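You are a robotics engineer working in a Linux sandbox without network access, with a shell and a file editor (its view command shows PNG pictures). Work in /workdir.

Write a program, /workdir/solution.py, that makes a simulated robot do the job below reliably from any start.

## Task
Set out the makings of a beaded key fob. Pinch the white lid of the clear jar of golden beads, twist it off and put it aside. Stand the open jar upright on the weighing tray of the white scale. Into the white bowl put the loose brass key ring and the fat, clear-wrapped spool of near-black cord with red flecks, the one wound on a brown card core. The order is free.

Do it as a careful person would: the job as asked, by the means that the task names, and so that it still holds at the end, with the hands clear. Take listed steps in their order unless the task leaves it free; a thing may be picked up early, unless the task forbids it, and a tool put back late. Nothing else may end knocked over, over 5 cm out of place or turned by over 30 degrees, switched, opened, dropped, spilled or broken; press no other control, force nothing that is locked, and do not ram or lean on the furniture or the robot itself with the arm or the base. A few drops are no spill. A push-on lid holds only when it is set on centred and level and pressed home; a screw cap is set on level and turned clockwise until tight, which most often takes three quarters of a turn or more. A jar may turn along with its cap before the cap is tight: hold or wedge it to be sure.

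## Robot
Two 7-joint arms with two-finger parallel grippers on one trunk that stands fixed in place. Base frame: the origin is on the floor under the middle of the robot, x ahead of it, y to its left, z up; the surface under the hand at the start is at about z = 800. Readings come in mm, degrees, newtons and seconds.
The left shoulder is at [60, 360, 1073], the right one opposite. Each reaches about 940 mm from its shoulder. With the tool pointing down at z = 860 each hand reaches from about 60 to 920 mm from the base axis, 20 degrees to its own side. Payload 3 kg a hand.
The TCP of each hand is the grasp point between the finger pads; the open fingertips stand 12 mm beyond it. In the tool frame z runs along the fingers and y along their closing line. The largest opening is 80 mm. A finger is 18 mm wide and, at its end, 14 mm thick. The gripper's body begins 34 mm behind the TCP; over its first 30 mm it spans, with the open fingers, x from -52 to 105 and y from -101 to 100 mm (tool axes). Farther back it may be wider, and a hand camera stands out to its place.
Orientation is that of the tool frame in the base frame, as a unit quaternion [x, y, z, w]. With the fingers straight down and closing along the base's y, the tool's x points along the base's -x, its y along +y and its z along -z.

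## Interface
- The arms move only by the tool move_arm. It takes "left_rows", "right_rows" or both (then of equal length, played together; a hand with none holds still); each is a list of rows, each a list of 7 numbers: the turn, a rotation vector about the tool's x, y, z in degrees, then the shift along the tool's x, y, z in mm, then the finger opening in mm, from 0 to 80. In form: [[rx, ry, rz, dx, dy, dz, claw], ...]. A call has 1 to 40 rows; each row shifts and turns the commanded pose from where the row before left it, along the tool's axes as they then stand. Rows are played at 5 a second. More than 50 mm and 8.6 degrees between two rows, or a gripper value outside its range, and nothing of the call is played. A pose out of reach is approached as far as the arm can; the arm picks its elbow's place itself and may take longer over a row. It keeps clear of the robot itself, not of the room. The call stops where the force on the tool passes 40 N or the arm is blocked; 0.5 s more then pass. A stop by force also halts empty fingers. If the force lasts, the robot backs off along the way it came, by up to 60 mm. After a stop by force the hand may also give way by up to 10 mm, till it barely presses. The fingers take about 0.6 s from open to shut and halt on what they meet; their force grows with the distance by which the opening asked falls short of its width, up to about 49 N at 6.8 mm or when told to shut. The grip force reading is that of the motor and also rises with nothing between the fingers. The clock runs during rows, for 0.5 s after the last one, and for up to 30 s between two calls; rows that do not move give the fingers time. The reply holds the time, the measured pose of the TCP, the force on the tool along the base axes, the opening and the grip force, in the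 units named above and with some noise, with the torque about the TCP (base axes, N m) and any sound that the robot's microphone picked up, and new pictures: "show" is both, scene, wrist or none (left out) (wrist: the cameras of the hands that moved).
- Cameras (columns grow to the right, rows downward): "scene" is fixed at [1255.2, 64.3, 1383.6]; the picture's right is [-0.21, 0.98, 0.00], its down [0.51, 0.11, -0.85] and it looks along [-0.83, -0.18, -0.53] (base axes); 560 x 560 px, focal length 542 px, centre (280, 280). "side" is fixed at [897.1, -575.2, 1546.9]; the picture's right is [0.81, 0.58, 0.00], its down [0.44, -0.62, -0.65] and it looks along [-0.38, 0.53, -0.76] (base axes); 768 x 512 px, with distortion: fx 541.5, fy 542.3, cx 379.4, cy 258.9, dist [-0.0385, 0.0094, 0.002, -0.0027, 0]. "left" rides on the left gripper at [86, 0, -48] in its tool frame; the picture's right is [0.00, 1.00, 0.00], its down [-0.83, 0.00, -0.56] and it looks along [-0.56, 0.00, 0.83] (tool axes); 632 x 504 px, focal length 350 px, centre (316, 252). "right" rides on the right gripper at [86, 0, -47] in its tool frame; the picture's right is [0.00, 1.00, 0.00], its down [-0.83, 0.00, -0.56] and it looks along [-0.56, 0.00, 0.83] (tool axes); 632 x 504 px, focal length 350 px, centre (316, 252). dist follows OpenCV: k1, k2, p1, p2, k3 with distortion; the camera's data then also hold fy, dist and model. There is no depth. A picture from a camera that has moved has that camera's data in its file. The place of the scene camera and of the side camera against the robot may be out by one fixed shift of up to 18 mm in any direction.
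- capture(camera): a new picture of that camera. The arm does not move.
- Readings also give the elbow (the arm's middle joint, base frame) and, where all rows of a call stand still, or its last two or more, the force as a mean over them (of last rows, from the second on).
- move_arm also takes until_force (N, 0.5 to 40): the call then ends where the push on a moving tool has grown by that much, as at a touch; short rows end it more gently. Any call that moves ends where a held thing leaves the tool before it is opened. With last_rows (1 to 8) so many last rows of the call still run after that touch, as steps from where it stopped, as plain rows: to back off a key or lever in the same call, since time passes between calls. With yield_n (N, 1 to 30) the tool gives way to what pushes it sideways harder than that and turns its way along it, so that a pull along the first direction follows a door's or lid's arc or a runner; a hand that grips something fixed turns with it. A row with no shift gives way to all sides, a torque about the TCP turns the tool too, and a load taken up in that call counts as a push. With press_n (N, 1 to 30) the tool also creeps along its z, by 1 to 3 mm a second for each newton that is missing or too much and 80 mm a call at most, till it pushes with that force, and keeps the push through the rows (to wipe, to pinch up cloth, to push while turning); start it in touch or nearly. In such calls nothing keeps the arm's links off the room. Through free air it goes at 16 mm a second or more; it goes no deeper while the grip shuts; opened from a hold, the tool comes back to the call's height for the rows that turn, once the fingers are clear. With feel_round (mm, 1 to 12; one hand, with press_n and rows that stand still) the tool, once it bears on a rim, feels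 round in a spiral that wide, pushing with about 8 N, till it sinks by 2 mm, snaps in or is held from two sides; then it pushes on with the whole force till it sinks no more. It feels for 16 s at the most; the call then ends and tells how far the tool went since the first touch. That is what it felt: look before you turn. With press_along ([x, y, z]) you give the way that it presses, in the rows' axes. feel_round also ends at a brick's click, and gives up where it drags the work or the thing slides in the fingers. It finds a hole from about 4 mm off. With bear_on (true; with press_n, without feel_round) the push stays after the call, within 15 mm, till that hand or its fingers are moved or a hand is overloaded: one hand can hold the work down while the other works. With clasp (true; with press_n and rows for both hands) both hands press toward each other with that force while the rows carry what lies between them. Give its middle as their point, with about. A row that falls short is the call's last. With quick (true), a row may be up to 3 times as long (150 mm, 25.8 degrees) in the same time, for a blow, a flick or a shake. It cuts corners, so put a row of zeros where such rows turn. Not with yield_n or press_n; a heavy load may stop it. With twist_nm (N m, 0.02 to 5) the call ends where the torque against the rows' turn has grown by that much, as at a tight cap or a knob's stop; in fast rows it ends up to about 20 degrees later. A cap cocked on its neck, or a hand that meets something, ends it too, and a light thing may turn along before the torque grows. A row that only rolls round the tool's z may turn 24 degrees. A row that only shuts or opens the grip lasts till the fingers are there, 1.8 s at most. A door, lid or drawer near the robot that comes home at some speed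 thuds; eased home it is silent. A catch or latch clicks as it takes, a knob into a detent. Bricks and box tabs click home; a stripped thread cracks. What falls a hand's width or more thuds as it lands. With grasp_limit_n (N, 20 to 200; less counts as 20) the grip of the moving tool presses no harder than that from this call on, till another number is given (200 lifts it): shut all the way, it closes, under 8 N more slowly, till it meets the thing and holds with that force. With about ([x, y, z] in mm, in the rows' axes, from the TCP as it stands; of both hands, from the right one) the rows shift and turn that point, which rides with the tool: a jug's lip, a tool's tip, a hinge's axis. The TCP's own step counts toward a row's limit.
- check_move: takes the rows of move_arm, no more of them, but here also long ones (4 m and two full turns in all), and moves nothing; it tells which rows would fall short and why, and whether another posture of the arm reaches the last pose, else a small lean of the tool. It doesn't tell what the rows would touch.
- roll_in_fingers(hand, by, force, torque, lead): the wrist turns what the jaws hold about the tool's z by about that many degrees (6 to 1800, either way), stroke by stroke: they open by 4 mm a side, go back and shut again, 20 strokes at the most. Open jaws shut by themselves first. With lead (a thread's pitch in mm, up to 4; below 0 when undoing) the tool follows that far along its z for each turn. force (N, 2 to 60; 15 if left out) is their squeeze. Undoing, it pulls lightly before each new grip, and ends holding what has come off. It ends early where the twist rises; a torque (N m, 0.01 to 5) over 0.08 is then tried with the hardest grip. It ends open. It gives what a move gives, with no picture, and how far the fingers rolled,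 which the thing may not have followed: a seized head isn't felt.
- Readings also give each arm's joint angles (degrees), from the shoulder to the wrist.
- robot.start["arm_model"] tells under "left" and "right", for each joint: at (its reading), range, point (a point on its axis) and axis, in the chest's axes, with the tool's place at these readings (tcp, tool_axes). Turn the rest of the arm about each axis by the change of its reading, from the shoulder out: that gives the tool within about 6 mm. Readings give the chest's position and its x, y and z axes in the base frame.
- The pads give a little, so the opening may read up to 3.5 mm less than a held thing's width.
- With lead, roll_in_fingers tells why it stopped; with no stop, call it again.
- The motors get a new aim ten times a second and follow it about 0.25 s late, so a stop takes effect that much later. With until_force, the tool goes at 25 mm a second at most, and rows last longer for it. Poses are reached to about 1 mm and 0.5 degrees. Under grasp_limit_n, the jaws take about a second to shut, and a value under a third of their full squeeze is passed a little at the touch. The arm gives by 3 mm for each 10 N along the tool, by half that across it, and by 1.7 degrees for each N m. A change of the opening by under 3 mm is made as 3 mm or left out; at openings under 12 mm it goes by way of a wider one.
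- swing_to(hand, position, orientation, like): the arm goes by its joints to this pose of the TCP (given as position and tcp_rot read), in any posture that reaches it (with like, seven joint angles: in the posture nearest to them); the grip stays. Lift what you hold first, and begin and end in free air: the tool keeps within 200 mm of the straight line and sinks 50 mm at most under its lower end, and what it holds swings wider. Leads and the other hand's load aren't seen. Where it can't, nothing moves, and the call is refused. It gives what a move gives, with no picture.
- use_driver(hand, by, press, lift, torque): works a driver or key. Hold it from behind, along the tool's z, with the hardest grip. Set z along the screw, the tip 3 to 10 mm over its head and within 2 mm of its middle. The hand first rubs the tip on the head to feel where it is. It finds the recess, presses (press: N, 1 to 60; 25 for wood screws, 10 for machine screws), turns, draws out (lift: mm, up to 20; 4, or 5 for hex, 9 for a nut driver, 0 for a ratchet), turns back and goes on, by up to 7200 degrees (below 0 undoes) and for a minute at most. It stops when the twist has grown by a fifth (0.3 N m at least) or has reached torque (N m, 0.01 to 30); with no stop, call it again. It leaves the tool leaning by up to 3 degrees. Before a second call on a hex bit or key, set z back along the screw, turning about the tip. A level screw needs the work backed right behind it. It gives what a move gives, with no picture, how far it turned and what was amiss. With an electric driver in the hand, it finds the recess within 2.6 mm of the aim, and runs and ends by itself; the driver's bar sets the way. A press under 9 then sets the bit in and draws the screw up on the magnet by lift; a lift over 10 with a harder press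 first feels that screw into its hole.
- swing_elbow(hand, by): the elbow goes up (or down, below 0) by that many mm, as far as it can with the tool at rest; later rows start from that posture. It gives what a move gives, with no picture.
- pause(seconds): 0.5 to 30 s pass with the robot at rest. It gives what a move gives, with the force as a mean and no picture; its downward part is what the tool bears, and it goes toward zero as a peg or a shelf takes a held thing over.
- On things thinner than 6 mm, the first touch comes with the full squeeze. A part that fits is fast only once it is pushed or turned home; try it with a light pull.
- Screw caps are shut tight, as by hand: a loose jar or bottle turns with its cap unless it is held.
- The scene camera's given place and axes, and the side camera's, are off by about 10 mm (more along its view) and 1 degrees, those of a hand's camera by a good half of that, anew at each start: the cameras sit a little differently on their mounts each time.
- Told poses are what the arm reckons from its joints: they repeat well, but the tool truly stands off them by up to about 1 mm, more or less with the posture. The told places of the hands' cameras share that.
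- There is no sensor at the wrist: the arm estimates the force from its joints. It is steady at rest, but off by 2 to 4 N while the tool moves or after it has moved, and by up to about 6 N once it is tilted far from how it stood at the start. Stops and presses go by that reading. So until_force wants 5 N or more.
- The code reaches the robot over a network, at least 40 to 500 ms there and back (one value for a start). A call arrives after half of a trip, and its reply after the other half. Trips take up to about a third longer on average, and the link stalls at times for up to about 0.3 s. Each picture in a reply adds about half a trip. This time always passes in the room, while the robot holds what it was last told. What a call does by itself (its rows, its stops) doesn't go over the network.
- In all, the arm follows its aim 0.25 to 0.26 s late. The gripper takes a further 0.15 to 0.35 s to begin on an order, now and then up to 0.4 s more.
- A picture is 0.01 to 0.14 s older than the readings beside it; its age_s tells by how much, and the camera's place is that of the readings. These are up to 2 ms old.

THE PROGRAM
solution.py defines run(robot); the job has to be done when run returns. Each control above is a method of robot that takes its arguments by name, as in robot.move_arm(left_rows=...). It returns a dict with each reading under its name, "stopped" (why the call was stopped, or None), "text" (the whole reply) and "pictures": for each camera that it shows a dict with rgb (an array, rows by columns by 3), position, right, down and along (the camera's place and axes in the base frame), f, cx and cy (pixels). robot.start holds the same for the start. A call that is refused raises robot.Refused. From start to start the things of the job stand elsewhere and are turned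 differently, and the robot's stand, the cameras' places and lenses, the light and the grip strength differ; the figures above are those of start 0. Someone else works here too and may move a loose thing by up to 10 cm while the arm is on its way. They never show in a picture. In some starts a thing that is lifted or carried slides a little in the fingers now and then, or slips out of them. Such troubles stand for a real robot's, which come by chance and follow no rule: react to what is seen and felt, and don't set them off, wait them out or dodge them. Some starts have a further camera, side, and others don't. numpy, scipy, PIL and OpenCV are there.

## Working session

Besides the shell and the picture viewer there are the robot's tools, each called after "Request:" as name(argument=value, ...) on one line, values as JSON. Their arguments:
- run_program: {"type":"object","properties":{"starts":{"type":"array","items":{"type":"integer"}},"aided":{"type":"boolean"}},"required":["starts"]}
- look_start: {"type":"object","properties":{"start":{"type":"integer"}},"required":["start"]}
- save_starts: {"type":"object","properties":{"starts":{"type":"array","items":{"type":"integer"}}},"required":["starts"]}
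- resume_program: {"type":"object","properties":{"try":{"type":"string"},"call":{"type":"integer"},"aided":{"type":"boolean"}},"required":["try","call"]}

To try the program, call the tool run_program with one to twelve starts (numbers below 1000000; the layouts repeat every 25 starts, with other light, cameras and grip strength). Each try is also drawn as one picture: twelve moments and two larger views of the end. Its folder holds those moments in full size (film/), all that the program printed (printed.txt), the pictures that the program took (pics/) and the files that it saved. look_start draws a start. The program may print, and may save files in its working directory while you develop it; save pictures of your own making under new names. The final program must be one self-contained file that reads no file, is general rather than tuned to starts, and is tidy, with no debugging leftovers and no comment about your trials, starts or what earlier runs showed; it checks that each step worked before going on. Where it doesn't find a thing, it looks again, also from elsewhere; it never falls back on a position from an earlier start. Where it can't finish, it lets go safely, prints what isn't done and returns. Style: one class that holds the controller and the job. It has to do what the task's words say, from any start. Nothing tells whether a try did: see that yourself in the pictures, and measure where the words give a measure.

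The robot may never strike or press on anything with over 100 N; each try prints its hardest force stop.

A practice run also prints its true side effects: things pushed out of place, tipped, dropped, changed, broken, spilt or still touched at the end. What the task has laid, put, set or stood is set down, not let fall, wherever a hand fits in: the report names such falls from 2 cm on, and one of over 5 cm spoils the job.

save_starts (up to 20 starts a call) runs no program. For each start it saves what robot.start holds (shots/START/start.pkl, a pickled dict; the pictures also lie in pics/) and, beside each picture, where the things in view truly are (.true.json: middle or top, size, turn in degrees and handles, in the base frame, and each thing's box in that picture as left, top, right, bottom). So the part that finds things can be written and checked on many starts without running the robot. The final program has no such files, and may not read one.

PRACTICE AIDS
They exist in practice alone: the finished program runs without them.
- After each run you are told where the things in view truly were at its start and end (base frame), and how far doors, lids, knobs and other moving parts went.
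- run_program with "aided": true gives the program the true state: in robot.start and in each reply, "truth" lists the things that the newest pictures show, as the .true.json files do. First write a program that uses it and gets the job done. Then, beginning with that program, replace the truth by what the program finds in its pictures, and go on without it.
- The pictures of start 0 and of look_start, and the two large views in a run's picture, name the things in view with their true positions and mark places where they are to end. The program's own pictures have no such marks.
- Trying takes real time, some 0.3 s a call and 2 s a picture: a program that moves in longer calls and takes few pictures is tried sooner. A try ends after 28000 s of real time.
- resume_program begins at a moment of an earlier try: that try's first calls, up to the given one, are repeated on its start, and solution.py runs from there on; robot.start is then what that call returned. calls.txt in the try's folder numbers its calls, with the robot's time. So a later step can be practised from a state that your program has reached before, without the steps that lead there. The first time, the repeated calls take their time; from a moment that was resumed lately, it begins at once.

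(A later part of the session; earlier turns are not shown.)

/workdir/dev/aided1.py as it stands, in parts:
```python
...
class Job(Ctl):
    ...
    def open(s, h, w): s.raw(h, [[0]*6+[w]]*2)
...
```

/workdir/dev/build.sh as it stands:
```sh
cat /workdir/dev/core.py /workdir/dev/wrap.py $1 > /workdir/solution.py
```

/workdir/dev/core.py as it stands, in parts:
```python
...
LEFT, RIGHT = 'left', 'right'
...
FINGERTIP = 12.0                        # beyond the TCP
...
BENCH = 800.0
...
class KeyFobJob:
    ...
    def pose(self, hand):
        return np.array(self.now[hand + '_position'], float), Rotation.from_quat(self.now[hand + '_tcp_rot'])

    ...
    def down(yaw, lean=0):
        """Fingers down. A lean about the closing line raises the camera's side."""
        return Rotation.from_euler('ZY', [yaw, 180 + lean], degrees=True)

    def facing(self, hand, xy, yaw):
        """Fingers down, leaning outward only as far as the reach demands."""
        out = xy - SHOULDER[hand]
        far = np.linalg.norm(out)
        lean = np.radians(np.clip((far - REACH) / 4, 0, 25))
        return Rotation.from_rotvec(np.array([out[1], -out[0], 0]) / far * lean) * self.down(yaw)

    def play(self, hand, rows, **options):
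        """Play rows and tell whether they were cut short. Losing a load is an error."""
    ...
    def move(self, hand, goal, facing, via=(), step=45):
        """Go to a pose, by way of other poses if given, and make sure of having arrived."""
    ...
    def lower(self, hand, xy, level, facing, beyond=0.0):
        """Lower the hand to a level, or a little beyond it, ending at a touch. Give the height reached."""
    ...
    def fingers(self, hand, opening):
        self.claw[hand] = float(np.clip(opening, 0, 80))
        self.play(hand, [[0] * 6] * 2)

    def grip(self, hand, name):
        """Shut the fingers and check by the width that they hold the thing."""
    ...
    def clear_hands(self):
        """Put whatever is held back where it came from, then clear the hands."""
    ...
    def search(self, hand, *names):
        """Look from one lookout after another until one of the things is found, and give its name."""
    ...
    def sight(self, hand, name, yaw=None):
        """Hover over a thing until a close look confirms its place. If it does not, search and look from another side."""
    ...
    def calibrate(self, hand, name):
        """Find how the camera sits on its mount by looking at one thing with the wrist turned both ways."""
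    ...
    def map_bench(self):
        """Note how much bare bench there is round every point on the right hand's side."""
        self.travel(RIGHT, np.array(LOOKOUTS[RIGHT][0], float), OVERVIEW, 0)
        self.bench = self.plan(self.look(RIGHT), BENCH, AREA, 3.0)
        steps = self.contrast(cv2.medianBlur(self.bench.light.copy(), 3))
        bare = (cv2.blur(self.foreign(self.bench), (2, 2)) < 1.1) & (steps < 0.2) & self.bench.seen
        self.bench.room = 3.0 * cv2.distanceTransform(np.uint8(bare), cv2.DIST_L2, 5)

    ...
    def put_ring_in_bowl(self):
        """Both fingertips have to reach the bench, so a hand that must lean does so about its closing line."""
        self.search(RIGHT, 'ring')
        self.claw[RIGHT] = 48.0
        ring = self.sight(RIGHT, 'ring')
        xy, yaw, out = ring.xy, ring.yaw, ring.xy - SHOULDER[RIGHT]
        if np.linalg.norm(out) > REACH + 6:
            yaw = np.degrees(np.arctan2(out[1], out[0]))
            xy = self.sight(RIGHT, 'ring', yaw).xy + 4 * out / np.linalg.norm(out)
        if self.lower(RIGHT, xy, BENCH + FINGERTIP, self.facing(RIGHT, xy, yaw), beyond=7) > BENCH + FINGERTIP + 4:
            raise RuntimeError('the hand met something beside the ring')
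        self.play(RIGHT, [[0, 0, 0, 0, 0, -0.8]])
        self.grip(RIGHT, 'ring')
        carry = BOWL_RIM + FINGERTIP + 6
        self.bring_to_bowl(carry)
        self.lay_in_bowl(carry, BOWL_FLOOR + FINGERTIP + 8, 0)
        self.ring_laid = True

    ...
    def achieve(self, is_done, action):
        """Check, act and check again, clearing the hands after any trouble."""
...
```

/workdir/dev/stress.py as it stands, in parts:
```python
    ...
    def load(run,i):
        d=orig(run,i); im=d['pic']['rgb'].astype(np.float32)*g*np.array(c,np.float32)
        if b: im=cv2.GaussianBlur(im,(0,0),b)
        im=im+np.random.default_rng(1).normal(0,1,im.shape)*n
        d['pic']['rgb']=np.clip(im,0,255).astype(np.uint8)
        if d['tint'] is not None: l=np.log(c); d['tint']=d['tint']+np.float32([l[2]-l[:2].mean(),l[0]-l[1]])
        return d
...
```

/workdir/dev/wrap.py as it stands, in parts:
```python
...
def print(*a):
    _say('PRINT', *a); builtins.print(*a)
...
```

Request:
run_program(starts=[119,120,121,122,123,124,125,126,127,128,129,130], aided=true)

```text
start 119: the program ran to its end; ended at 290 s after 150 calls; force stops 0; side effects: none; picture: runs/032_start119/film.png
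truly, at the start (base frame, mm): bead jar middle [581.0, -131.0, 846.0], turned 126.0 degrees; wrapped red and teal spool middle [711.0, -281.0, 818.0], turned -90.0 degrees; bead bowl top [648.0, 64.0, 807.0], turned -127.0 degrees; brass key ring middle [562.0, -40.0, 802.0], turned 169.0 degrees; bench scale pan top [678.0, 240.0, 818.0], turned -90.0 degrees; bead jar lid middle [581.0, -131.0, 889.0], turned 126.0 degrees; bench scale tare button middle [574.0, 185.0, 819.0], slid to -0.0 (shut 0.0, open 2.0); bench scale middle [660.0, 240.0, 809.0], turned -90.0 degrees; bead bowl middle [648.0, 64.0, 823.0], turned -127.0 degrees; jade blue cord spool middle [903.0, -91.0, 922.0], turned -90.0 degrees; navy twin pack middle [862.0, -211.0, 814.0], turned -93.0 degrees; whale-fall blue cord spool middle [903.0, -61.0, 922.0], turned -90.0 degrees; slate twin pack middle [870.0, -164.0, 814.0], turned -110.0 degrees; kraft sample tray middle [920.0, -70.0, 944.0], turned -90.0 degrees; moonlight blue cord spool middle [932.0, -62.0, 956.0], turned -90.0 degrees; prussian blue cord spool middle [903.0, -32.0, 922.0], turned -90.0 degrees
truly, at the end (base frame, mm): bead jar middle [675.0, 235.0, 864.0], turned 45.0 degrees; wrapped red and teal spool middle [637.0, 73.0, 840.0], turned -111.0 degrees; bead bowl top [648.0, 64.0, 807.0], turned -128.0 degrees; brass key ring middle [647.0, 65.0, 809.0], turned 119.0 degrees; bench scale pan top [678.0, 240.0, 818.0], turned -90.0 degrees; order card middle [620.0, 670.0, 800.0], turned -94.0 degrees; bench scale tare button middle [574.0, 185.0, 819.0], slid to -0.0 (shut 0.0, open 2.0); bead jar lid middle [615.0, -233.0, 807.0], turned -125.0 degrees; bench scale middle [660.0, 240.0, 809.0], turned -90.0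 degrees
truly, parts that move: bench scale tare button slides from 0 (shut) to 2 (open) mm: -0 at the start, -0 to -0 on the way, -0 at the end; mailing box lid turns from 0 (shut) to 115 (open) degrees: -0 at the start, -0 to -0 on the way, -0 at the end
Trouble: the open jar slipped out of the fingers.
Trouble: the open jar slipped out of the fingers.
Trouble: the open jar slipped out of the fingers.
Done: the lid twisted off and put aside
Done: the open jar on the scale
Done: the key ring in the bowl
Done: the spool in the bowl

start 120: the program ran to its end; ended at 210 s after 111 calls; force stops 0; side effects: none; picture: runs/032_start120/film.png
truly, at the start (base frame, mm): bead jar middle [727.0, -8.0, 846.0], turned -93.0 degrees; wrapped red and teal spool middle [661.0, -281.0, 818.0], turned -90.0 degrees; bead bowl top [594.0, 47.0, 807.0], turned -52.0 degrees; brass key ring middle [527.0, -60.0, 802.0], turned 47.0 degrees; bench scale pan top [628.0, 240.0, 818.0], turned -90.0 degrees; bench scale middle [610.0, 240.0, 809.0], turned -90.0 degrees; bench scale tare button middle [524.0, 185.0, 819.0], slid to -0.0 (shut 0.0, open 2.0); bead jar lid middle [727.0, -8.0, 889.0], turned -93.0 degrees; jade blue cord spool middle [853.0, -91.0, 922.0], turned -90.0 degrees; whale-fall blue cord spool middle [853.0, -61.0, 922.0], turned -90.0 degrees; kraft sample tray middle [870.0, -70.0, 944.0], turned -90.0 degrees; moonlight blue cord spool middle [882.0, -62.0, 956.0], turned -90.0 degrees; navy twin pack middle [812.0, -210.0, 814.0], turned -93.0 degrees; wrapped coral spool middle [788.0, 186.0, 814.0], turned 72.0 degrees; wrapped ivory spool middle [804.0, 293.0, 814.0], turned 46.0 degrees; prussian blue cord spool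 middle [853.0, -32.0, 922.0], turned -90.0 degrees
truly, at the end (base frame, mm): bead jar middle [627.0, 232.0, 864.0], turned 174.0 degrees; wrapped red and teal spool middle [584.0, 56.0, 840.0], turned -99.0 degrees; bead bowl top [594.0, 47.0, 807.0], turned -52.0 degrees; brass key ring middle [595.0, 47.0, 809.0], turned -11.0 degrees; bench scale pan top [628.0, 240.0, 818.0], turned -90.0 degrees; order card middle [570.0, 670.0, 800.0], turned -94.0 degrees; bead jar lid middle [561.0, -232.0, 807.0], turned 18.0 degrees; bench scale middle [610.0, 240.0, 809.0], turned -90.0 degrees; bench scale tare button middle [524.0, 185.0, 819.0], slid to -0.0 (shut 0.0, open 2.0); sponge middle [570.0, -750.0, 816.0]
truly, parts that move: bench scale tare button slides from 0 (shut) to 2 (open) mm: -0 at the start, -0 to -0 on the way, -0 at the end; mailing box lid turns from 0 (shut) to 115 (open) degrees: -0 at the start, -0 to -0 on the way, -0 at the end
Done: the lid twisted off and put aside
Done: the open jar on the scale
Done: the key ring in the bowl
Done: the spool in the bowl

start 121: the program ran to its end; ended at 285 s after 127 calls; force stops 0; side effects: none; picture: runs/032_start121/film.png
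truly, at the start (base frame, mm): bead jar middle [617.0, -213.0, 846.0], turned 174.0 degrees; wrapped red and teal spool middle [711.0, -281.0, 818.0], turned -90.0 degrees; bead bowl top [626.0, 73.0, 807.0], turned 72.0 degrees; brass key ring middle [610.0, -48.0, 802.0], turned -158.0 degrees; bench scale pan top [678.0, 240.0, 818.0], turned -90.0 degrees; bead jar lid middle [617.0, -213.0, 889.0], turned 174.0 degrees; bench scale tare button middle [574.0, 185.0, 819.0], slid to -0.0 (shut 0.0, open 2.0); bead bowl middle [626.0, 73.0, 823.0], turned 72.0 degrees; bench scale middle [660.0, 240.0, 809.0], turned -90.0 degrees; wrapped lilac spool middle [827.0, 141.0, 814.0], turned 174.0 degrees; wrapped coral spool middle [838.0, 186.0, 814.0], turned 72.0 degrees; iceland blue cord spool middle [903.0, -2.0, 922.0], turned -90.0 degrees; sea blue cord spool middle [932.0, -3.0, 956.0], turned -90.0 degrees; prussian blue cord spool middle [903.0, -32.0, 922.0], turned -90.0 degrees; wave blue cord spool middle [932.0, -32.0, 956.0], turned -90.0 degrees; wrapped dusky rose spool middle [849.0, 8.0, 815.0], turned -17.0 degrees
truly, at the end (base frame, mm): bead jar middle [673.0, 240.0, 864.0], turned 75.0 degrees; wrapped red and teal spool middle [617.0, 84.0, 840.0], turned -102.0 degrees; bead bowl top [626.0, 73.0, 807.0], turned 73.0 degrees; brass key ring middle [626.0, 72.0, 809.0], turned 119.0 degrees; bench scale pan top [678.0, 240.0, 818.0], turned -90.0 degrees; bead jar lid middle [615.0, -348.0, 807.0], turned -76.0 degrees; order card middle [620.0, 670.0, 800.0], turned -94.0 degrees; bench scale tare button middle [574.0, 185.0, 819.0], slid to -0.0 (shut 0.0, open 2.0); bench scale middle [660.0, 240.0, 809.0], turned -90.0 degrees
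truly, parts that move: bench scale tare button slides from 0 (shut) to 2 (open) mm: -0 at the start, -0 to -0 on the way, -0 at the end; mailing box lid turns from 0 (shut) to 115 (open) degrees: -0 at the start, -0 to -0 on the way, -0 at the end
Trouble: the open jar slipped out of the fingers.
Done: the lid twisted off and put aside
Done: the open jar on the scale
Done: the key ring in the bowl
Done: the spool in the bowl

start 122: the program ran to its end; ended at 224 s after 113 calls; force stops 0; side effects: none; picture: runs/032_start122/film.png
truly, at the start (base frame, mm): bead jar middle [673.0, -44.0, 846.0], turned -5.0 degrees; wrapped red and teal spool middle [661.0, -281.0, 818.0], turned -90.0 degrees; bead bowl top [648.0, 71.0, 807.0], turned 71.0 degrees; brass key ring middle [610.0, -74.0, 802.0], turned -82.0 degrees; bench scale pan top [628.0, 240.0, 818.0], turned -90.0 degrees; bench scale tare button middle [524.0, 185.0, 819.0], slid to -0.0 (shut 0.0, open 2.0); bench scale middle [610.0, 240.0, 809.0], turned -90.0 degrees; bead jar lid middle [673.0, -44.0, 889.0], turned -5.0 degrees; bead bowl middle [648.0, 71.0, 823.0], turned 71.0 degrees
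truly, at the end (base frame, mm): bead jar middle [628.0, 233.0, 864.0], turned -78.0 degrees; wrapped red and teal spool middle [630.0, 84.0, 835.0], turned -85.0 degrees; bead bowl top [649.0, 71.0, 807.0], turned 71.0 degrees; brass key ring middle [648.0, 69.0, 809.0], turned -158.0 degrees; bench scale pan top [628.0, 240.0, 818.0], turned -90.0 degrees; bead jar lid middle [566.0, -358.0, 807.0], turned 105.0 degrees; order card middle [570.0, 670.0, 800.0], turned -94.0 degrees; bench scale middle [610.0, 240.0, 809.0], turned -90.0 degrees; bench scale tare button middle [524.0, 185.0, 819.0], slid to -0.0 (shut 0.0, open 2.0); sponge middle [570.0, -750.0, 816.0]
truly, parts that move: bench scale tare button slides from 0 (shut) to 2 (open) mm: -0 at the start, -0 to -0 on the way, -0 at the end; mailing box lid turns from 0 (shut) to 115 (open) degrees: -0 at the start, -0 to -0 on the way, -0 at the end
Done: the lid twisted off and put aside
Done: the open jar on the scale
Done: the key ring in the bowl
Done: the spool in the bowl

start 123: the program ran to its end; ended at 351 s after 163 calls; force stops 0; side effects: none; picture: runs/032_start123/film.png
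truly, at the start (base frame, mm): bead jar middle [578.0, -354.0, 846.0], turned 7.0 degrees; wrapped red and teal spool middle [711.0, -281.0, 818.0], turned -90.0 degrees; bead bowl top [693.0, 77.0, 807.0], turned 0.0 degrees; brass key ring middle [666.0, -30.0, 802.0], turned -164.0 degrees; bench scale pan top [678.0, 240.0, 818.0], turned -90.0 degrees; bead jar lid middle [578.0, -354.0, 889.0], turned 7.0 degrees; bench scale tare button middle [574.0, 185.0, 819.0], slid to -0.0 (shut 0.0, open 2.0); bead bowl middle [693.0, 77.0, 823.0], turned 0.0 degrees; bench scale middle [660.0, 240.0, 809.0], turned -90.0 degrees; iceland blue cord spool middle [903.0, -2.0, 922.0], turned -90.0 degrees; sea blue cord spool middle [932.0, -3.0, 956.0], turned -90.0 degrees; wrapped lilac spool middle [827.0, 141.0, 814.0], turned 174.0 degrees; prussian blue cord spool middle [903.0, -32.0, 922.0], turned -90.0 degrees; wave blue cord spool middle [932.0, -32.0, 956.0], turned -90.0 degrees; whale-fall blue cord spool middle [903.0, -61.0, 922.0], turned -90.0 degrees; wrapped coral spool middle [838.0, 186.0, 814.0], turned 72.0 degrees
truly, at the end (base frame, mm): bead jar middle [675.0, 240.0, 864.0], turned -79.0 degrees; wrapped red and teal spool middle [690.0, 91.0, 838.0], turned -112.0 degrees; bead bowl top [693.0, 82.0, 807.0], turned 0.0 degrees; brass key ring middle [694.0, 83.0, 809.0], turned 105.0 degrees; bench scale pan top [678.0, 240.0, 818.0], turned -90.0 degrees; order card middle [620.0, 670.0, 800.0], turned -94.0 degrees; bead jar lid middle [590.0, -235.0, 807.0], turned 118.0 degrees; bench scale tare button middle [574.0, 185.0, 819.0], slid to -0.0 (shut 0.0, open 2.0); bench scale middle [660.0, 240.0, 809.0], turned -90.0 degrees
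truly, parts that move: bench scale tare button slides from 0 (shut) to 2 (open) mm: -0 at the start, -0 to -0 on the way, -0 at the end; mailing box lid turns from 0 (shut) to 115 (open) degrees: -0 at the start, -0 to -0 on the way, -0 at the end
Trouble: the open jar slipped out of the fingers.
Trouble: the ring slipped out of the fingers.
Trouble: the spool slipped out of the fingers.
Done: the lid twisted off and put aside
Done: the open jar on the scale
Done: the key ring in the bowl
Done: the spool in the bowl

start 124: the program ran to its end; ended at 240 s after 116 calls; force stops 0; side effects: none; picture: runs/032_start124/film.png
truly, at the start (base frame, mm): bead jar middle [604.0, -269.0, 846.0], turned 140.0 degrees; wrapped red and teal spool middle [711.0, -281.0, 818.0], turned -90.0 degrees; bead bowl top [672.0, 48.0, 807.0], turned 167.0 degrees; brass key ring middle [663.0, -31.0, 802.0], turned 98.0 degrees; bench scale pan top [678.0, 240.0, 818.0], turned -90.0 degrees; bead jar lid middle [604.0, -269.0, 889.0], turned 140.0 degrees; bench scale tare button middle [574.0, 185.0, 819.0], slid to -0.0 (shut 0.0, open 2.0); bead bowl middle [672.0, 48.0, 823.0], turned 167.0 degrees; bench scale middle [660.0, 240.0, 809.0], turned -90.0 degrees; iceland blue cord spool middle [903.0, -2.0, 922.0], turned -90.0 degrees; wrapped lilac spool middle [827.0, 142.0, 814.0], turned 174.0 degrees; sea blue cord spool middle [932.0, -3.0, 956.0], turned -90.0 degrees; wrapped coral spool middle [838.0, 186.0, 814.0], turned 72.0 degrees; prussian blue cord spool middle [903.0, -32.0, 922.0], turned -90.0 degrees; wave blue cord spool middle [932.0, -32.0, 956.0], turned -90.0 degrees
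truly, at the end (base frame, mm): bead jar middle [676.0, 241.0, 864.0], turned 46.0 degrees; wrapped red and teal spool middle [654.0, 60.0, 833.0], turned -82.0 degrees; bead bowl top [672.0, 48.0, 807.0], turned 167.0 degrees; brass key ring middle [672.0, 48.0, 809.0], turned 59.0 degrees; bench scale pan top [678.0, 240.0, 818.0], turned -90.0 degrees; bead jar lid middle [617.0, -391.0, 807.0], turned -110.0 degrees; order card middle [620.0, 670.0, 800.0], turned -94.0 degrees; bench scale tare button middle [574.0, 185.0, 819.0], slid to -0.0 (shut 0.0, open 2.0); bench scale middle [660.0, 240.0, 809.0], turned -90.0 degrees
truly, parts that move: bench scale tare button slides from 0 (shut) to 2 (open) mm: -0 at the start, -0 to -0 on the way, -0 at the end; mailing box lid turns from 0 (shut) to 115 (open) degrees: -0 at the start, -0 to -0 on the way, -0 at the end
Done: the lid twisted off and put aside
Done: the open jar on the scale
Done: the key ring in the bowl
Done: the spool in the bowl

start 125: the program ran to its end; ended at 244 s after 119 calls; force stops 0; side effects: none; picture: runs/032_start125/film.png
truly, at the start (base frame, mm): bead jar middle [607.0, -393.0, 846.0], turned -58.0 degrees; wrapped red and teal spool middle [711.0, -331.0, 818.0], turned -90.0 degrees; bead bowl top [692.0, 10.0, 807.0], turned -104.0 degrees; brass key ring middle [543.0, -74.0, 802.0], turned 144.0 degrees; bench scale pan top [678.0, 190.0, 818.0], turned -90.0 degrees; bead jar lid middle [607.0, -393.0, 889.0], turned -58.0 degrees; bench scale tare button middle [574.0, 135.0, 819.0], slid to -0.0 (shut 0.0, open 2.0); bench scale middle [660.0, 190.0, 809.0], turned -90.0 degrees; bead bowl middle [692.0, 10.0, 823.0], turned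 -104.0 degrees; wrapped lilac spool middle [827.0, 92.0, 814.0], turned 174.0 degrees
truly, at the end (base frame, mm): bead jar middle [676.0, 193.0, 864.0], turned -135.0 degrees; wrapped red and teal spool middle [683.0, 20.0, 839.0], turned -96.0 degrees; bead bowl top [692.0, 10.0, 807.0], turned -104.0 degrees; brass key ring middle [691.0, 9.0, 809.0], turned 144.0 degrees; bench scale pan top [678.0, 190.0, 818.0], turned -90.0 degrees; order card middle [620.0, 620.0, 800.0], turned -94.0 degrees; bead jar lid middle [611.0, -257.0, 807.0], turned 52.0 degrees
truly, parts that move: bench scale tare button slides from 0 (shut) to 2 (open) mm: -0 at the start, -0 to -0 on the way, -0 at the end; mailing box lid turns from 0 (shut) to 115 (open) degrees: -0 at the start, -0 to -0 on the way, -0 at the end
Done: the lid twisted off and put aside
Done: the open jar on the scale
Done: the key ring in the bowl
Done: the spool in the bowl

start 126: the program ran to its end; ended at 215 s after 111 calls; force stops 0; side effects: none; picture: runs/032_start126/film.png
truly, at the start (base frame, mm): bead jar middle [690.0, -250.0, 846.0], turned -15.0 degrees; wrapped red and teal spool middle [661.0, -331.0, 818.0], turned -90.0 degrees; bead bowl top [576.0, 15.0, 807.0], turned -150.0 degrees; brass key ring middle [513.0, -88.0, 802.0], turned 175.0 degrees; bench scale pan top [628.0, 190.0, 818.0], turned -90.0 degrees; bead jar lid middle [690.0, -250.0, 889.0], turned -15.0 degrees; bench scale middle [610.0, 190.0, 809.0], turned -90.0 degrees; bench scale tare button middle [524.0, 135.0, 819.0], slid to -0.0 (shut 0.0, open 2.0); bead bowl middle [576.0, 15.0, 823.0], turned -150.0 degrees; wrapped lilac spool middle [777.0, 91.0, 814.0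], turned 174.0 degrees; wrapped coral spool middle [788.0, 136.0, 814.0], turned 72.0 degrees; iceland blue cord spool middle [853.0, -52.0, 922.0], turned -90.0 degrees; sea blue cord spool middle [882.0, -53.0, 956.0], turned -90.0 degrees; prussian blue cord spool middle [853.0, -82.0, 922.0], turned -90.0 degrees; wave blue cord spool middle [882.0, -82.0, 956.0], turned -90.0 degrees; navy twin pack middle [812.0, -260.0, 814.0], turned -93.0 degrees
truly, at the end (base frame, mm): bead jar middle [628.0, 187.0, 864.0], turned -114.0 degrees; wrapped red and teal spool middle [564.0, 26.0, 840.0], turned -102.0 degrees; bead bowl top [576.0, 15.0, 807.0], turned -150.0 degrees; brass key ring middle [577.0, 14.0, 809.0], turned 115.0 degrees; bench scale pan top [628.0, 190.0, 818.0], turned -90.0 degrees; order card middle [570.0, 620.0, 800.0], turned -94.0 degrees; bead jar lid middle [557.0, -272.0, 807.0], turned 94.0 degrees
truly, parts that move: bench scale tare button slides from 0 (shut) to 2 (open) mm: -0 at the start, -0 to -0 on the way, -0 at the end; mailing box lid turns from 0 (shut) to 115 (open) degrees: -0 at the start, -0 to -0 on the way, -0 at the end
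Done: the lid twisted off and put aside
Done: the open jar on the scale
Done: the key ring in the bowl
Done: the spool in the bowl

start 127: the program ran to its end; ended at 256 s after 113 calls; force stops 0; side effects: none; picture: runs/032_start127/film.png
truly, at the start (base frame, mm): bead jar middle [636.0, -361.0, 846.0], turned 100.0 degrees; wrapped red and teal spool middle [761.0, -331.0, 818.0], turned -90.0 degrees; bead bowl top [655.0, 18.0, 807.0], turned 176.0 degrees; brass key ring middle [643.0, -92.0, 802.0], turned -29.0 degrees; bench scale pan top [728.0, 190.0, 818.0], turned -90.0 degrees; bead jar lid middle [636.0, -361.0, 889.0], turned 100.0 degrees; bench scale tare button middle [624.0, 135.0, 819.0], slid to -0.0 (shut 0.0, open 2.0); bead bowl middle [655.0, 18.0, 823.0], turned 176.0 degrees; bench scale middle [710.0, 190.0, 809.0], turned -90.0 degrees
truly, at the end (base frame, mm): bead jar middle [729.0, 177.0, 864.0], turned 8.0 degrees; wrapped red and teal spool middle [646.0, 29.0, 842.0], turned -114.0 degrees; bead bowl top [655.0, 18.0, 807.0], turned 176.0 degrees; brass key ring middle [654.0, 18.0, 809.0], turned -25.0 degrees; bench scale pan top [728.0, 190.0, 818.0], turned -90.0 degrees; order card middle [670.0, 620.0, 800.0], turned -94.0 degrees
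truly, parts that move: bench scale tare button slides from 0 (shut) to 2 (open) mm: -0 at the start, -0 to -0 on the way, -0 at the end; mailing box lid turns from 0 (shut) to 115 (open) degrees: -0 at the start, -0 to -0 on the way, -0 at the end
Done: the lid twisted off and put aside
Done: the open jar on the scale
Done: the key ring in the bowl
Done: the spool in the bowl

start 128: the program ran to its end; ended at 264 s after 121 calls; force stops 0; side effects: none; picture: runs/032_start128/film.png
truly, at the start (base frame, mm): bead jar middle [616.0, -234.0, 846.0], turned 105.0 degrees; wrapped red and teal spool middle [661.0, -331.0, 818.0], turned -90.0 degrees; bead bowl top [562.0, 0.0, 807.0], turned -68.0 degrees; brass key ring middle [590.0, -111.0, 802.0], turned 96.0 degrees; bench scale pan top [628.0, 190.0, 818.0], turned -90.0 degrees; bead jar lid middle [616.0, -234.0, 889.0], turned 105.0 degrees; bench scale tare button middle [524.0, 135.0, 819.0], slid to -0.0 (shut 0.0, open 2.0); bench scale middle [610.0, 190.0, 809.0], turned -90.0 degrees; bead bowl middle [562.0, 0.0, 823.0], turned -68.0 degrees; wrapped lilac spool middle [777.0, 91.0, 814.0], turned 174.0 degrees; wrapped coral spool middle [788.0, 136.0, 814.0], turned 72.0 degrees; navy twin pack middle [812.0, -260.0, 814.0], turned -93.0 degrees; iceland blue cord spool middle [853.0, -52.0, 922.0], turned -90.0 degrees; wrapped ivory spool middle [804.0, 243.0, 814.0], turned 46.0 degrees; sea blue cord spool middle [882.0, -53.0, 956.0], turned -90.0 degrees; blossom twin pack middle [835.0, 189.0, 814.0], turned -52.0 degrees
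truly, at the end (base frame, mm): bead jar middle [618.0, 187.0, 864.0], turned 13.0 degrees; wrapped red and teal spool middle [545.0, 15.0, 834.0], turned -88.0 degrees; bead bowl top [563.0, 0.0, 807.0], turned -68.0 degrees; brass key ring middle [561.0, 0.0, 809.0], turned -31.0 degrees; bench scale pan top [628.0, 190.0, 818.0], turned -90.0 degrees; bead jar lid middle [555.0, -392.0, 807.0], turned -146.0 degrees; order card middle [570.0, 620.0, 800.0], turned -94.0 degrees; bench scale middle [610.0, 190.0, 809.0], turned -90.0 degrees
truly, parts that move: bench scale tare button slides from 0 (shut) to 2 (open) mm: -0 at the start, -0 to -0 on the way, -0 at the end; mailing box lid turns from 0 (shut) to 115 (open) degrees: -0 at the start, -0 to -0 on the way, -0 at the end
Trouble: the fingers closed to 0 mm, which is not the ring.
Done: the lid twisted off and put aside
Done: the open jar on the scale
Done: the key ring in the bowl
Done: the spool in the bowl

start 129: the program ran to its end; ended at 255 s after 134 calls; force stops 0; side effects: none; picture: runs/032_start129/film.png
truly, at the start (base frame, mm): bead jar middle [604.0, -166.0, 846.0], turned 13.0 degrees; wrapped red and teal spool middle [661.0, -331.0, 818.0], turned -90.0 degrees; bead bowl top [631.0, 4.0, 807.0], turned 37.0 degrees; brass key ring middle [610.0, -90.0, 802.0], turned -53.0 degrees; bench scale pan top [628.0, 190.0, 818.0], turned -90.0 degrees; bead jar lid middle [604.0, -166.0, 889.0], turned 13.0 degrees; bench scale middle [610.0, 190.0, 809.0], turned -90.0 degrees; bench scale tare button middle [524.0, 135.0, 819.0], slid to -0.0 (shut 0.0, open 2.0); bead bowl middle [631.0, 4.0, 823.0], turned 37.0 degrees; wrapped coral spool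 middle [788.0, 136.0, 814.0], turned 72.0 degrees; wrapped lilac spool middle [777.0, 91.0, 814.0], turned 174.0 degrees; wrapped ivory spool middle [804.0, 243.0, 814.0], turned 46.0 degrees; sea blue cord spool middle [882.0, -53.0, 956.0], turned -90.0 degrees; iceland blue cord spool middle [853.0, -52.0, 922.0], turned -90.0 degrees; blue cord cone middle [855.0, 300.0, 862.0], turned -90.0 degrees; blossom twin pack middle [835.0, 189.0, 814.0], turned -52.0 degrees
truly, at the end (base frame, mm): bead jar middle [625.0, 192.0, 864.0], turned -76.0 degrees; wrapped red and teal spool middle [617.0, 5.0, 844.0], turned 28.0 degrees; bead bowl top [624.0, 0.0, 807.0], turned 38.0 degrees; brass key ring middle [623.0, -1.0, 809.0], turned -130.0 degrees; bench scale pan top [628.0, 190.0, 818.0], turned -90.0 degrees; order card middle [570.0, 620.0, 800.0], turned -94.0 degrees; bead jar lid middle [560.0, -269.0, 807.0], turned 123.0 degrees
truly, parts that move: bench scale tare button slides from 0 (shut) to 2 (open) mm: -0 at the start, -0 to -0 on the way, -0 at the end; mailing box lid turns from 0 (shut) to 115 (open) degrees: -0 at the start, -0 to -0 on the way, -0 at the end
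Trouble: the fingers closed to 0 mm, which is not the spool.
Done: the lid twisted off and put aside
Done: the open jar on the scale
Done: the key ring in the bowl
Done: the spool in the bowl

start 130: the program ran to its end; ended at 295 s after 153 calls; force stops 0; side effects: none; picture: runs/032_start130/film.png
truly, at the start (base frame, mm): bead jar middle [715.0, -109.0, 846.0], turned -86.0 degrees; wrapped red and teal spool middle [661.0, -231.0, 818.0], turned -90.0 degrees; bead bowl top [544.0, 76.0, 807.0], turned -9.0 degrees; brass key ring middle [552.0, -17.0, 802.0], turned -113.0 degrees; bench scale pan top [628.0, 290.0, 818.0], turned -90.0 degrees; bench scale tare button middle [524.0, 235.0, 819.0], slid to -0.0 (shut 0.0, open 2.0); bench scale middle [610.0, 290.0, 809.0], turned -90.0 degrees; bead jar lid middle [715.0, -109.0, 889.0], turned -86.0 degrees; bead bowl middle [544.0, 76.0, 823.0], turned -9.0 degrees; wrapped lilac spool middle [777.0, 192.0, 814.0], turned 174.0 degrees; wrapped coral spool middle [788.0, 236.0, 814.0], turned 72.0 degrees; iceland blue cord spool middle [853.0, 48.0, 922.0], turned -90.0 degrees; sea blue cord spool middle [882.0, 47.0, 956.0], turned -90.0 degrees
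truly, at the end (base frame, mm): bead jar middle [631.0, 289.0, 864.0], turned -173.0 degrees; wrapped red and teal spool middle [539.0, 79.0, 843.0], turned -90.0 degrees; bead bowl top [537.0, 76.0, 807.0], turned -8.0 degrees; brass key ring middle [537.0, 75.0, 809.0], turned 153.0 degrees; bench scale pan top [628.0, 290.0, 818.0], turned -90.0 degrees; bench scale tare button middle [524.0, 235.0, 819.0], slid to -0.0 (shut 0.0, open 2.0); bench scale middle [610.0, 290.0, 809.0], turned -90.0 degrees; sponge middle [570.0, -700.0, 816.0]; order card middle [570.0, 720.0, 800.0], turned -94.0 degrees
truly, parts that move: bench scale tare button slides from 0 (shut) to 2 (open) mm: -0 at the start, -0 to -0 on the way, -0 at the end; mailing box lid turns from 0 (shut) to 115 (open) degrees: -0 at the start, -0 to -0 on the way, -0 at the end
Trouble: the spool slipped out of the fingers.
Trouble: the spool slipped out of the fingers.
Done: the lid twisted off and put aside
Done: the open jar on the scale
Done: the key ring in the bowl
Done: the spool in the bowl
```

```bash
cd /workdir; for s in 119 121 123 128 129 130; do echo == $s; grep -B3 "PRINT Trouble" runs/032_start$s/log.txt | grep -v "^--" | cut -c1-135; done
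```

```text
== 119
#53 116.0 l stand_jar_on_scale.carry_jar.lower 16 [689.7, -32.5, 866.4] [0, 0, -20] F [-2.3, 0.8, 1.6] o 80.1 0.1 
#54 117.7 l carry_jar.grip.fingers 2 [689.7, -31.9, 865.9] [0, 0, -20] F [-2.7, 1.7, 2.3] o 59.1 41.9 
#55 119.1 l carry_jar.rise.move 3 [689.5, -32.1, 924.4] [0, 0, -20] F [0.6, 2.4, 0.3] o 21.3 0.1 stopped in row 3 (left hand): the held
PRINT Trouble: the open jar slipped out of the fingers.
#66 137.8 l carry_jar.grip.fingers 2 [689.8, -34.7, 865.8] [0, 0, -20] F [-0.4, 0.7, 0.3] o 59.1 41.9 
#67 139.1 l carry_jar.rise.move 3 [689.6, -34.5, 923.5] [0, 0, -20] F [-1.4, 3.9, 0.3] o 59.1 42.0 
#68 141.0 l stand_jar_on_scale.carry_jar.move 18 [593.4, -0.0, 924.2] [0, 0, -6] F [-0.4, 2.6, 0.5] o 0.0 32.4 stopped in row 5 (left h
PRINT Trouble: the open jar slipped out of the fingers.
#82 163.9 l stand_jar_on_scale.carry_jar.lower 16 [630.8, -27.3, 865.1] [0, 0, -20] F [0.1, 2.5, 3.4] o 80.1 0.1 
#83 165.4 l carry_jar.grip.fingers 2 [630.9, -27.3, 865.3] [0, 0, -20] F [0.5, 2.2, 3.7] o 57.4 42.3 
#84 167.0 l carry_jar.rise.move 3 [631.1, -27.3, 924.2] [0, 0, -20] F [-1.4, 3.2, 0.2] o 0.0 27.0 stopped in row 3 (left hand): the hel
PRINT Trouble: the open jar slipped out of the fingers.
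== 121
#53 132.0 l stand_jar_on_scale.carry_jar.lower 16 [593.8, -108.0, 867.1] [0, 0, -20] F [0.6, -0.2, 0.1] o 79.9 0.0 
#54 134.2 l carry_jar.grip.fingers 2 [593.9, -108.0, 867.0] [0, 0, -20] F [0.6, -0.2, -0.2] o 57.8 45.0 
#55 135.8 l carry_jar.rise.move 3 [593.9, -107.3, 923.3] [0, 0, -20] F [0.1, -0.6, -0.6] o 47.9 0.0 stopped in row 3 (left hand): the h
PRINT Trouble: the open jar slipped out of the fingers.
== 123
#55 132.9 l stand_jar_on_scale.carry_jar.lower 16 [599.4, -96.3, 865.5] [0, 0, -20] F [-0.3, 0.7, 4.0] o 80.0 0.0 
#56 135.0 l carry_jar.grip.fingers 2 [599.5, -96.3, 865.7] [0, 0, -20] F [-0.3, 0.6, 4.1] o 58.9 43.2 
#57 136.4 l carry_jar.rise.move 3 [599.0, -96.3, 923.8] [0, 0, -20] F [-0.7, 0.8, 2.2] o 48.6 0.0 stopped in row 3 (left hand): the hel
PRINT Trouble: the open jar slipped out of the fingers.
#85 196.6 r put_ring_in_bowl.grip.fingers 2 [665.3, -31.6, 812.8] [0, 0, 76] F [-1.5, -0.3, -0.2] o 24.0 43.1 
#86 198.1 r bring_to_bowl.rise.move 3 [665.0, -31.7, 863.6] [0, 0, 76] F [0.6, 0.7, -2.3] o 24.0 43.2 
#87 199.7 r put_ring_in_bowl.lay_in_bowl.move 13 [672.9, 2.3, 864.3] [0, 0, 53] F [0.1, -0.5, -0.7] o 0.0 29.8 stopped in row 5 (right 
PRINT Trouble: the ring slipped out of the fingers.
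#116 255.8 r put_spool_in_bowl.grip.fingers 2 [716.7, -289.2, 819.7] [0, 0, -5] F [0.2, 0.6, 0.4] o 35.8 42.8 
#117 257.2 r bring_to_bowl.rise.move 3 [715.8, -288.8, 878.5] [0, 0, -5] F [-0.6, -0.4, -1.6] o 37.1 0.1 
#118 259.0 r bring_to_bowl.travel.move 10 [708.1, -176.5, 878.5] [0, 0, -3] F [0.2, -0.2, -1.1] o 0.0 32.6 stopped in row 5 (right hand
PRINT Trouble: the spool slipped out of the fingers.
== 128
#68 155.4 r achieve.put_ring_in_bowl.lower 22 [590.3, -110.5, 812.3] [0, 0, 105] F [0.5, -0.7, 0.8] o 48.0 0.0 stopped in row 18 (right
#69 156.4 r run.achieve.put_ring_in_bowl 1 [590.0, -110.8, 813.6] [0, 0, 105] F [0.5, -0.9, -1.1] o 48.0 0.0 
#70 158.2 r put_ring_in_bowl.grip.fingers 2 [590.0, -110.7, 813.5] [0, 0, 105] F [0.6, -0.8, -1.0] o 0.0 26.8 
PRINT Trouble: the fingers closed to 0 mm, which is not the ring.
== 129
#86 167.8 r put_spool_in_bowl.lower.move 1 [670.9, -340.9, 927.4] [0, 0, -5] F [-0.2, 0.0, -1.3] o 79.8 0.2 
#87 173.0 r achieve.put_spool_in_bowl.lower 23 [670.8, -340.8, 819.3] [0, 0, -5] F [-1.3, -0.2, -0.6] o 79.8 0.0 
#88 175.0 r put_spool_in_bowl.grip.fingers 2 [670.8, -340.8, 819.4] [0, 0, -5] F [-1.2, -0.2, -0.6] o 0.0 31.9 
PRINT Trouble: the fingers closed to 0 mm, which is not the spool.
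== 130
#84 172.1 r achieve.put_spool_in_bowl.lower 24 [673.3, -239.5, 819.9] [0, 0, -5] F [-0.8, 0.7, 0.3] o 79.4 0.0 
#85 173.8 r put_spool_in_bowl.grip.fingers 2 [673.2, -239.5, 819.8] [0, 0, -5] F [-0.8, 0.9, 0.4] o 36.5 37.2 
#86 175.0 r bring_to_bowl.rise.move 3 [672.8, -239.9, 878.3] [0, 0, -5] F [-1.5, 0.3, -1.3] o 0.0 28.6 stopped in row 3 (right hand): t
PRINT Trouble: the spool slipped out of the fingers.
#100 201.3 r put_spool_in_bowl.grip.fingers 2 [647.5, -279.3, 819.4] [0, 0, -5] F [0.9, 0.6, 1.7] o 36.1 36.6 
#101 202.7 r bring_to_bowl.rise.move 3 [647.7, -278.8, 877.8] [0, 0, -5] F [-1.7, 1.3, 0.1] o 36.1 37.1 
#102 204.9 r bring_to_bowl.travel.move 10 [588.4, -78.6, 876.3] [0, 0, -1] F [-0.8, 0.9, -1.4] o 0.0 28.9 stopped in row 9 (right hand)
PRINT Trouble: the spool slipped out of the fingers.
```

```bash
cd /workdir/dev; a=""; for s in 129 130 127 123 119 120; do n=$(ls ../runs/032_start$s/view_*.pkl | tail -1 | sed 's/.*_//; s/.pkl//'); a="$a 032_start$s:$n"; done; python3 vw.py $a
```

```text
(no output)
```

View /tmp/a.png

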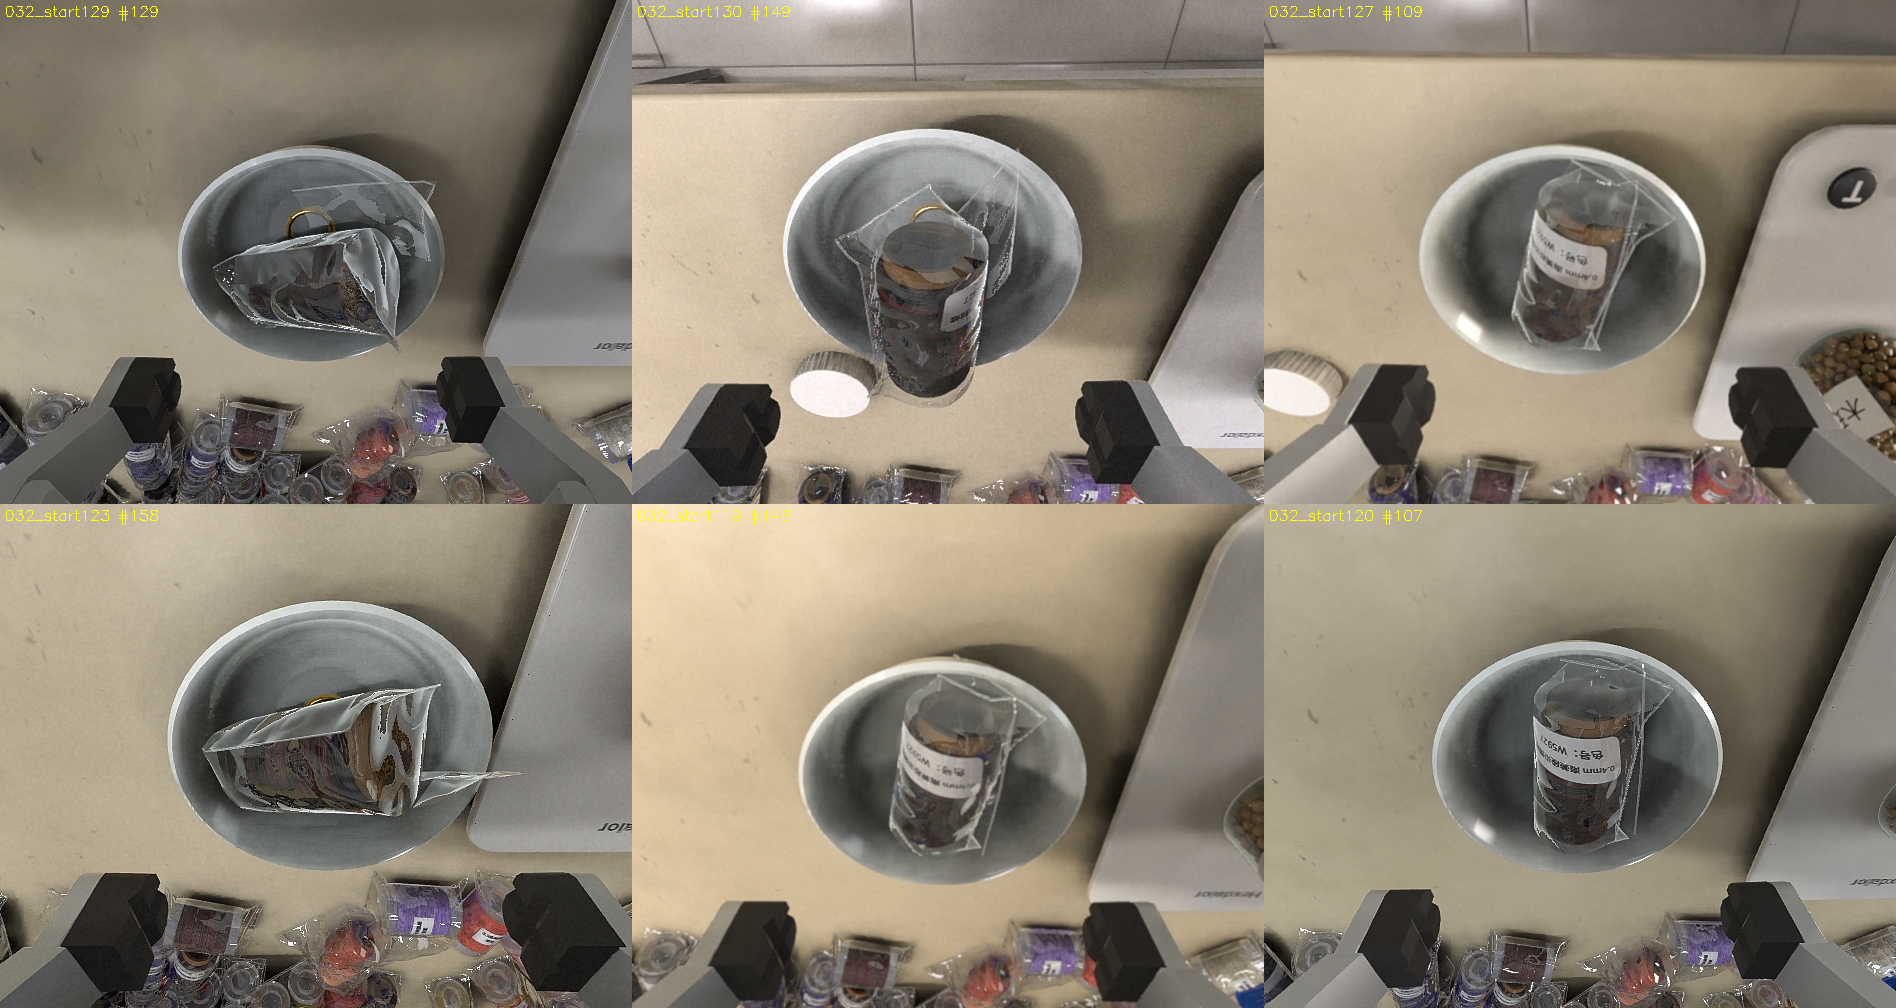

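```bash
cd /workdir/dev; cat > t4.py <<'E'
import re,glob,pickle,numpy as np
rows=[]
for f in sorted(glob.glob('/workdir/runs/0[123][0-9]_*/log.txt')):
    if f.split('/')[-2][:3] not in('017','020','028','029','032'): continue
    L=open(f).read().split('\n')
    for i,l in enumerate(L):
        if 'put_ring_in_bowl.grip.fingers' in l:
            p=eval(re.search(r'\[.*?\]',l).group()); o=float(l.split(' o ')[1].split()[0]); n=int(l[1:].split()[0])
            low=eval(re.search(r'\[.*?\]',L[i-2]).group()); F=eval(re.search(r'F (\[.*?\])',L[i-2]).group(1))
            out='ok'
            for m in L[i+1:i+14]:
                if 'Trouble' in m: out=m[15:50]; break
                if 'release' in m: break
            vs=sorted(glob.glob(f[:-7]+'view_*.pkl'))
            def ring(v):
                t=[t for t in pickle.load(open(v,'rb'))['truth'] or [] if t['name']=='brass key ring']; return t[0]['centre'] if t else None
            b=[v for v in vs if int(v[-7:-4])<n][-1]; r=ring(b)
            after=None
            if out!='ok':
                for v in [v for v in vs if int(v[-7:-4])>n]:
                    after=ring(v)
                    if after: break
            rows.append((f.split('/')[-2],low[2],p[2],o,out,None if r is None else np.round(np.subtract(p[:2],r[:2]),1).tolist(),None if not after or not r else np.subtract(after,r).tolist()))
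ok=[r for r in rows if r[4]=='ok']
print(len(ok),'z',np.percentile([r[2] for r in ok],[0,10,50,90,100]),'low',np.percentile([r[1] for r in ok],[0,10,50,90,100]),'o',np.percentile([r[3] for r in ok],[0,10,50,90,100]))
for r in rows:
    if r[4]!='ok': print(r)
E
python3 t4.py
```

```text
53 z [811.6  812.82 813.4  813.7  814.2 ] low [810.7  812.   812.4  812.86 813.2 ] o [23.8 23.9 24.  24.1 24.2]
('017_start81', 812.2, 813.0, 24.0, 'the ring slipped out of the fingers', [0.4, -0.1], [14.0, -18.0, 0.0])
('017_start82', 812.2, 813.1, 0.0, 'the fingers closed to 0 mm, which i', [1.6, -0.8], [-59.0, 29.0, 0.0])
('020_start84', 811.9, 813.0, 24.1, 'the ring slipped out of the fingers', [-0.8, -0.7], [-7.0, 23.0, 0.0])
('020_start89', 812.3, 813.2, 24.1, 'the ring slipped out of the fingers', [-2.1, -0.2], [48.0, 100.0, 0.0])
('020_start91', 812.6, 813.3, 24.2, 'the ring slipped out of the fingers', [0.9, -1.7], [-32.0, -74.0, 0.0])
('020_start91', 812.6, 813.6, 23.9, 'the ring slipped out of the fingers', [1.7, 1.0], [2.0, 180.0, 51.0])
('020_start93', 812.4, 813.1, 23.9, 'the ring slipped out of the fingers', [0.1, -0.9], [40.0, 106.0, 7.0])
('028_start107', 812.8, 813.9, 24.0, 'the ring slipped out of the fingers', [0.0, 0.4], [16.0, 89.0, 7.0])
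('028_start99', 812.5, 813.7, 24.1, 'the ring slipped out of the fingers', [0.0, -0.7], [7.0, 72.0, 7.0])
('029_start108', 812.5, 813.4, 0.0, 'the fingers closed to 0 mm, which i', [-1.0, 0.2], [26.0, -86.0, 0.0])
('032_start123', 812.0, 812.8, 24.0, 'the ring slipped out of the fingers', [-0.7, -1.6], [5.0, 21.0, 0.0])
('032_start128', 812.3, 813.5, 0.0, 'the fingers closed to 0 mm, which i', [0.0, 0.3], [70.0, -25.0, 0.0])
```

```bash
cd /workdir/dev; grep "calibrate" ../runs/032_start124/log.txt; python3 - <<'E'
s=open('core.py').read()
def rep(a,b):
    global s
    assert s.count(a)==1,(s.count(a),a)
    s=s.replace(a,b)
rep('''        """Both fingertips have to reach the bench, so a hand that must lean does so about its closing line."""
''','''        """Both fingertips have to reach the bench, so a hand that must lean does so about its closing line.

        A ring under the bowl's flared rim is reached from the side, which nudges the bowl along.
        """
''')
rep('''        if self.lower(RIGHT, xy, BENCH + FINGERTIP, self.facing(RIGHT, xy, yaw), beyond=7) > BENCH + FINGERTIP + 4:
            raise RuntimeError('the hand met something beside the ring')
        self.play(RIGHT, [[0, 0, 0, 0, 0, -0.8]])
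''','''        bowl, facing = self.seen['bowl'], self.facing(RIGHT, xy, yaw)
        nudge = (bowl.xy - xy) * max(64 / np.linalg.norm(bowl.xy - xy) - 1, 0)
        if self.lower(RIGHT, xy - nudge, BENCH + FINGERTIP, facing, beyond=7) > BENCH + FINGERTIP + 4:
            raise RuntimeError('the hand met something beside the ring')
        self.play(RIGHT, [[0, 0, 0, 0, 0, -0.8]])
        self.move(RIGHT, [*xy, self.pose(RIGHT)[0][2]], facing, step=4)
        bowl.xy = bowl.xy + nudge
''')
open('core.py','w').write(s)
E
cat > extra.py <<'E'

def _main(J):
    J.clear_hands()
    J.map_bench(); J.calibrate(RIGHT, 'closed jar')
    ring = J.sight(RIGHT, 'ring').xy; b = J.sight(RIGHT, 'bowl').xy
    u = (ring - b) / np.linalg.norm(ring - b); yaw = np.degrees(np.arctan2(-u[1], -u[0]))
    J.fingers(RIGHT, 0)
    J.move(RIGHT, [*b, 850], J.down(yaw))
    J.move(RIGHT, [*(b + u * (np.linalg.norm(ring - b) - 44 + 40)), 850], J.down(yaw), step=4)
    J.move(RIGHT, [*(J.pose(RIGHT)[0][:2] - 10 * u), 930], J.down(yaw), step=10)
    J.seen.clear()
    print(J.achieve(J.ring_is_in_bowl, J.put_ring_in_bowl))
E
sh build.sh /workdir/dev/extra.py
```

```text
      calibrate ['right', 'closed jar'] -> None [ 0.7 -0.9]
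      calibrate ['left', 'open jar'] -> None [-3.2 -2.4]
```

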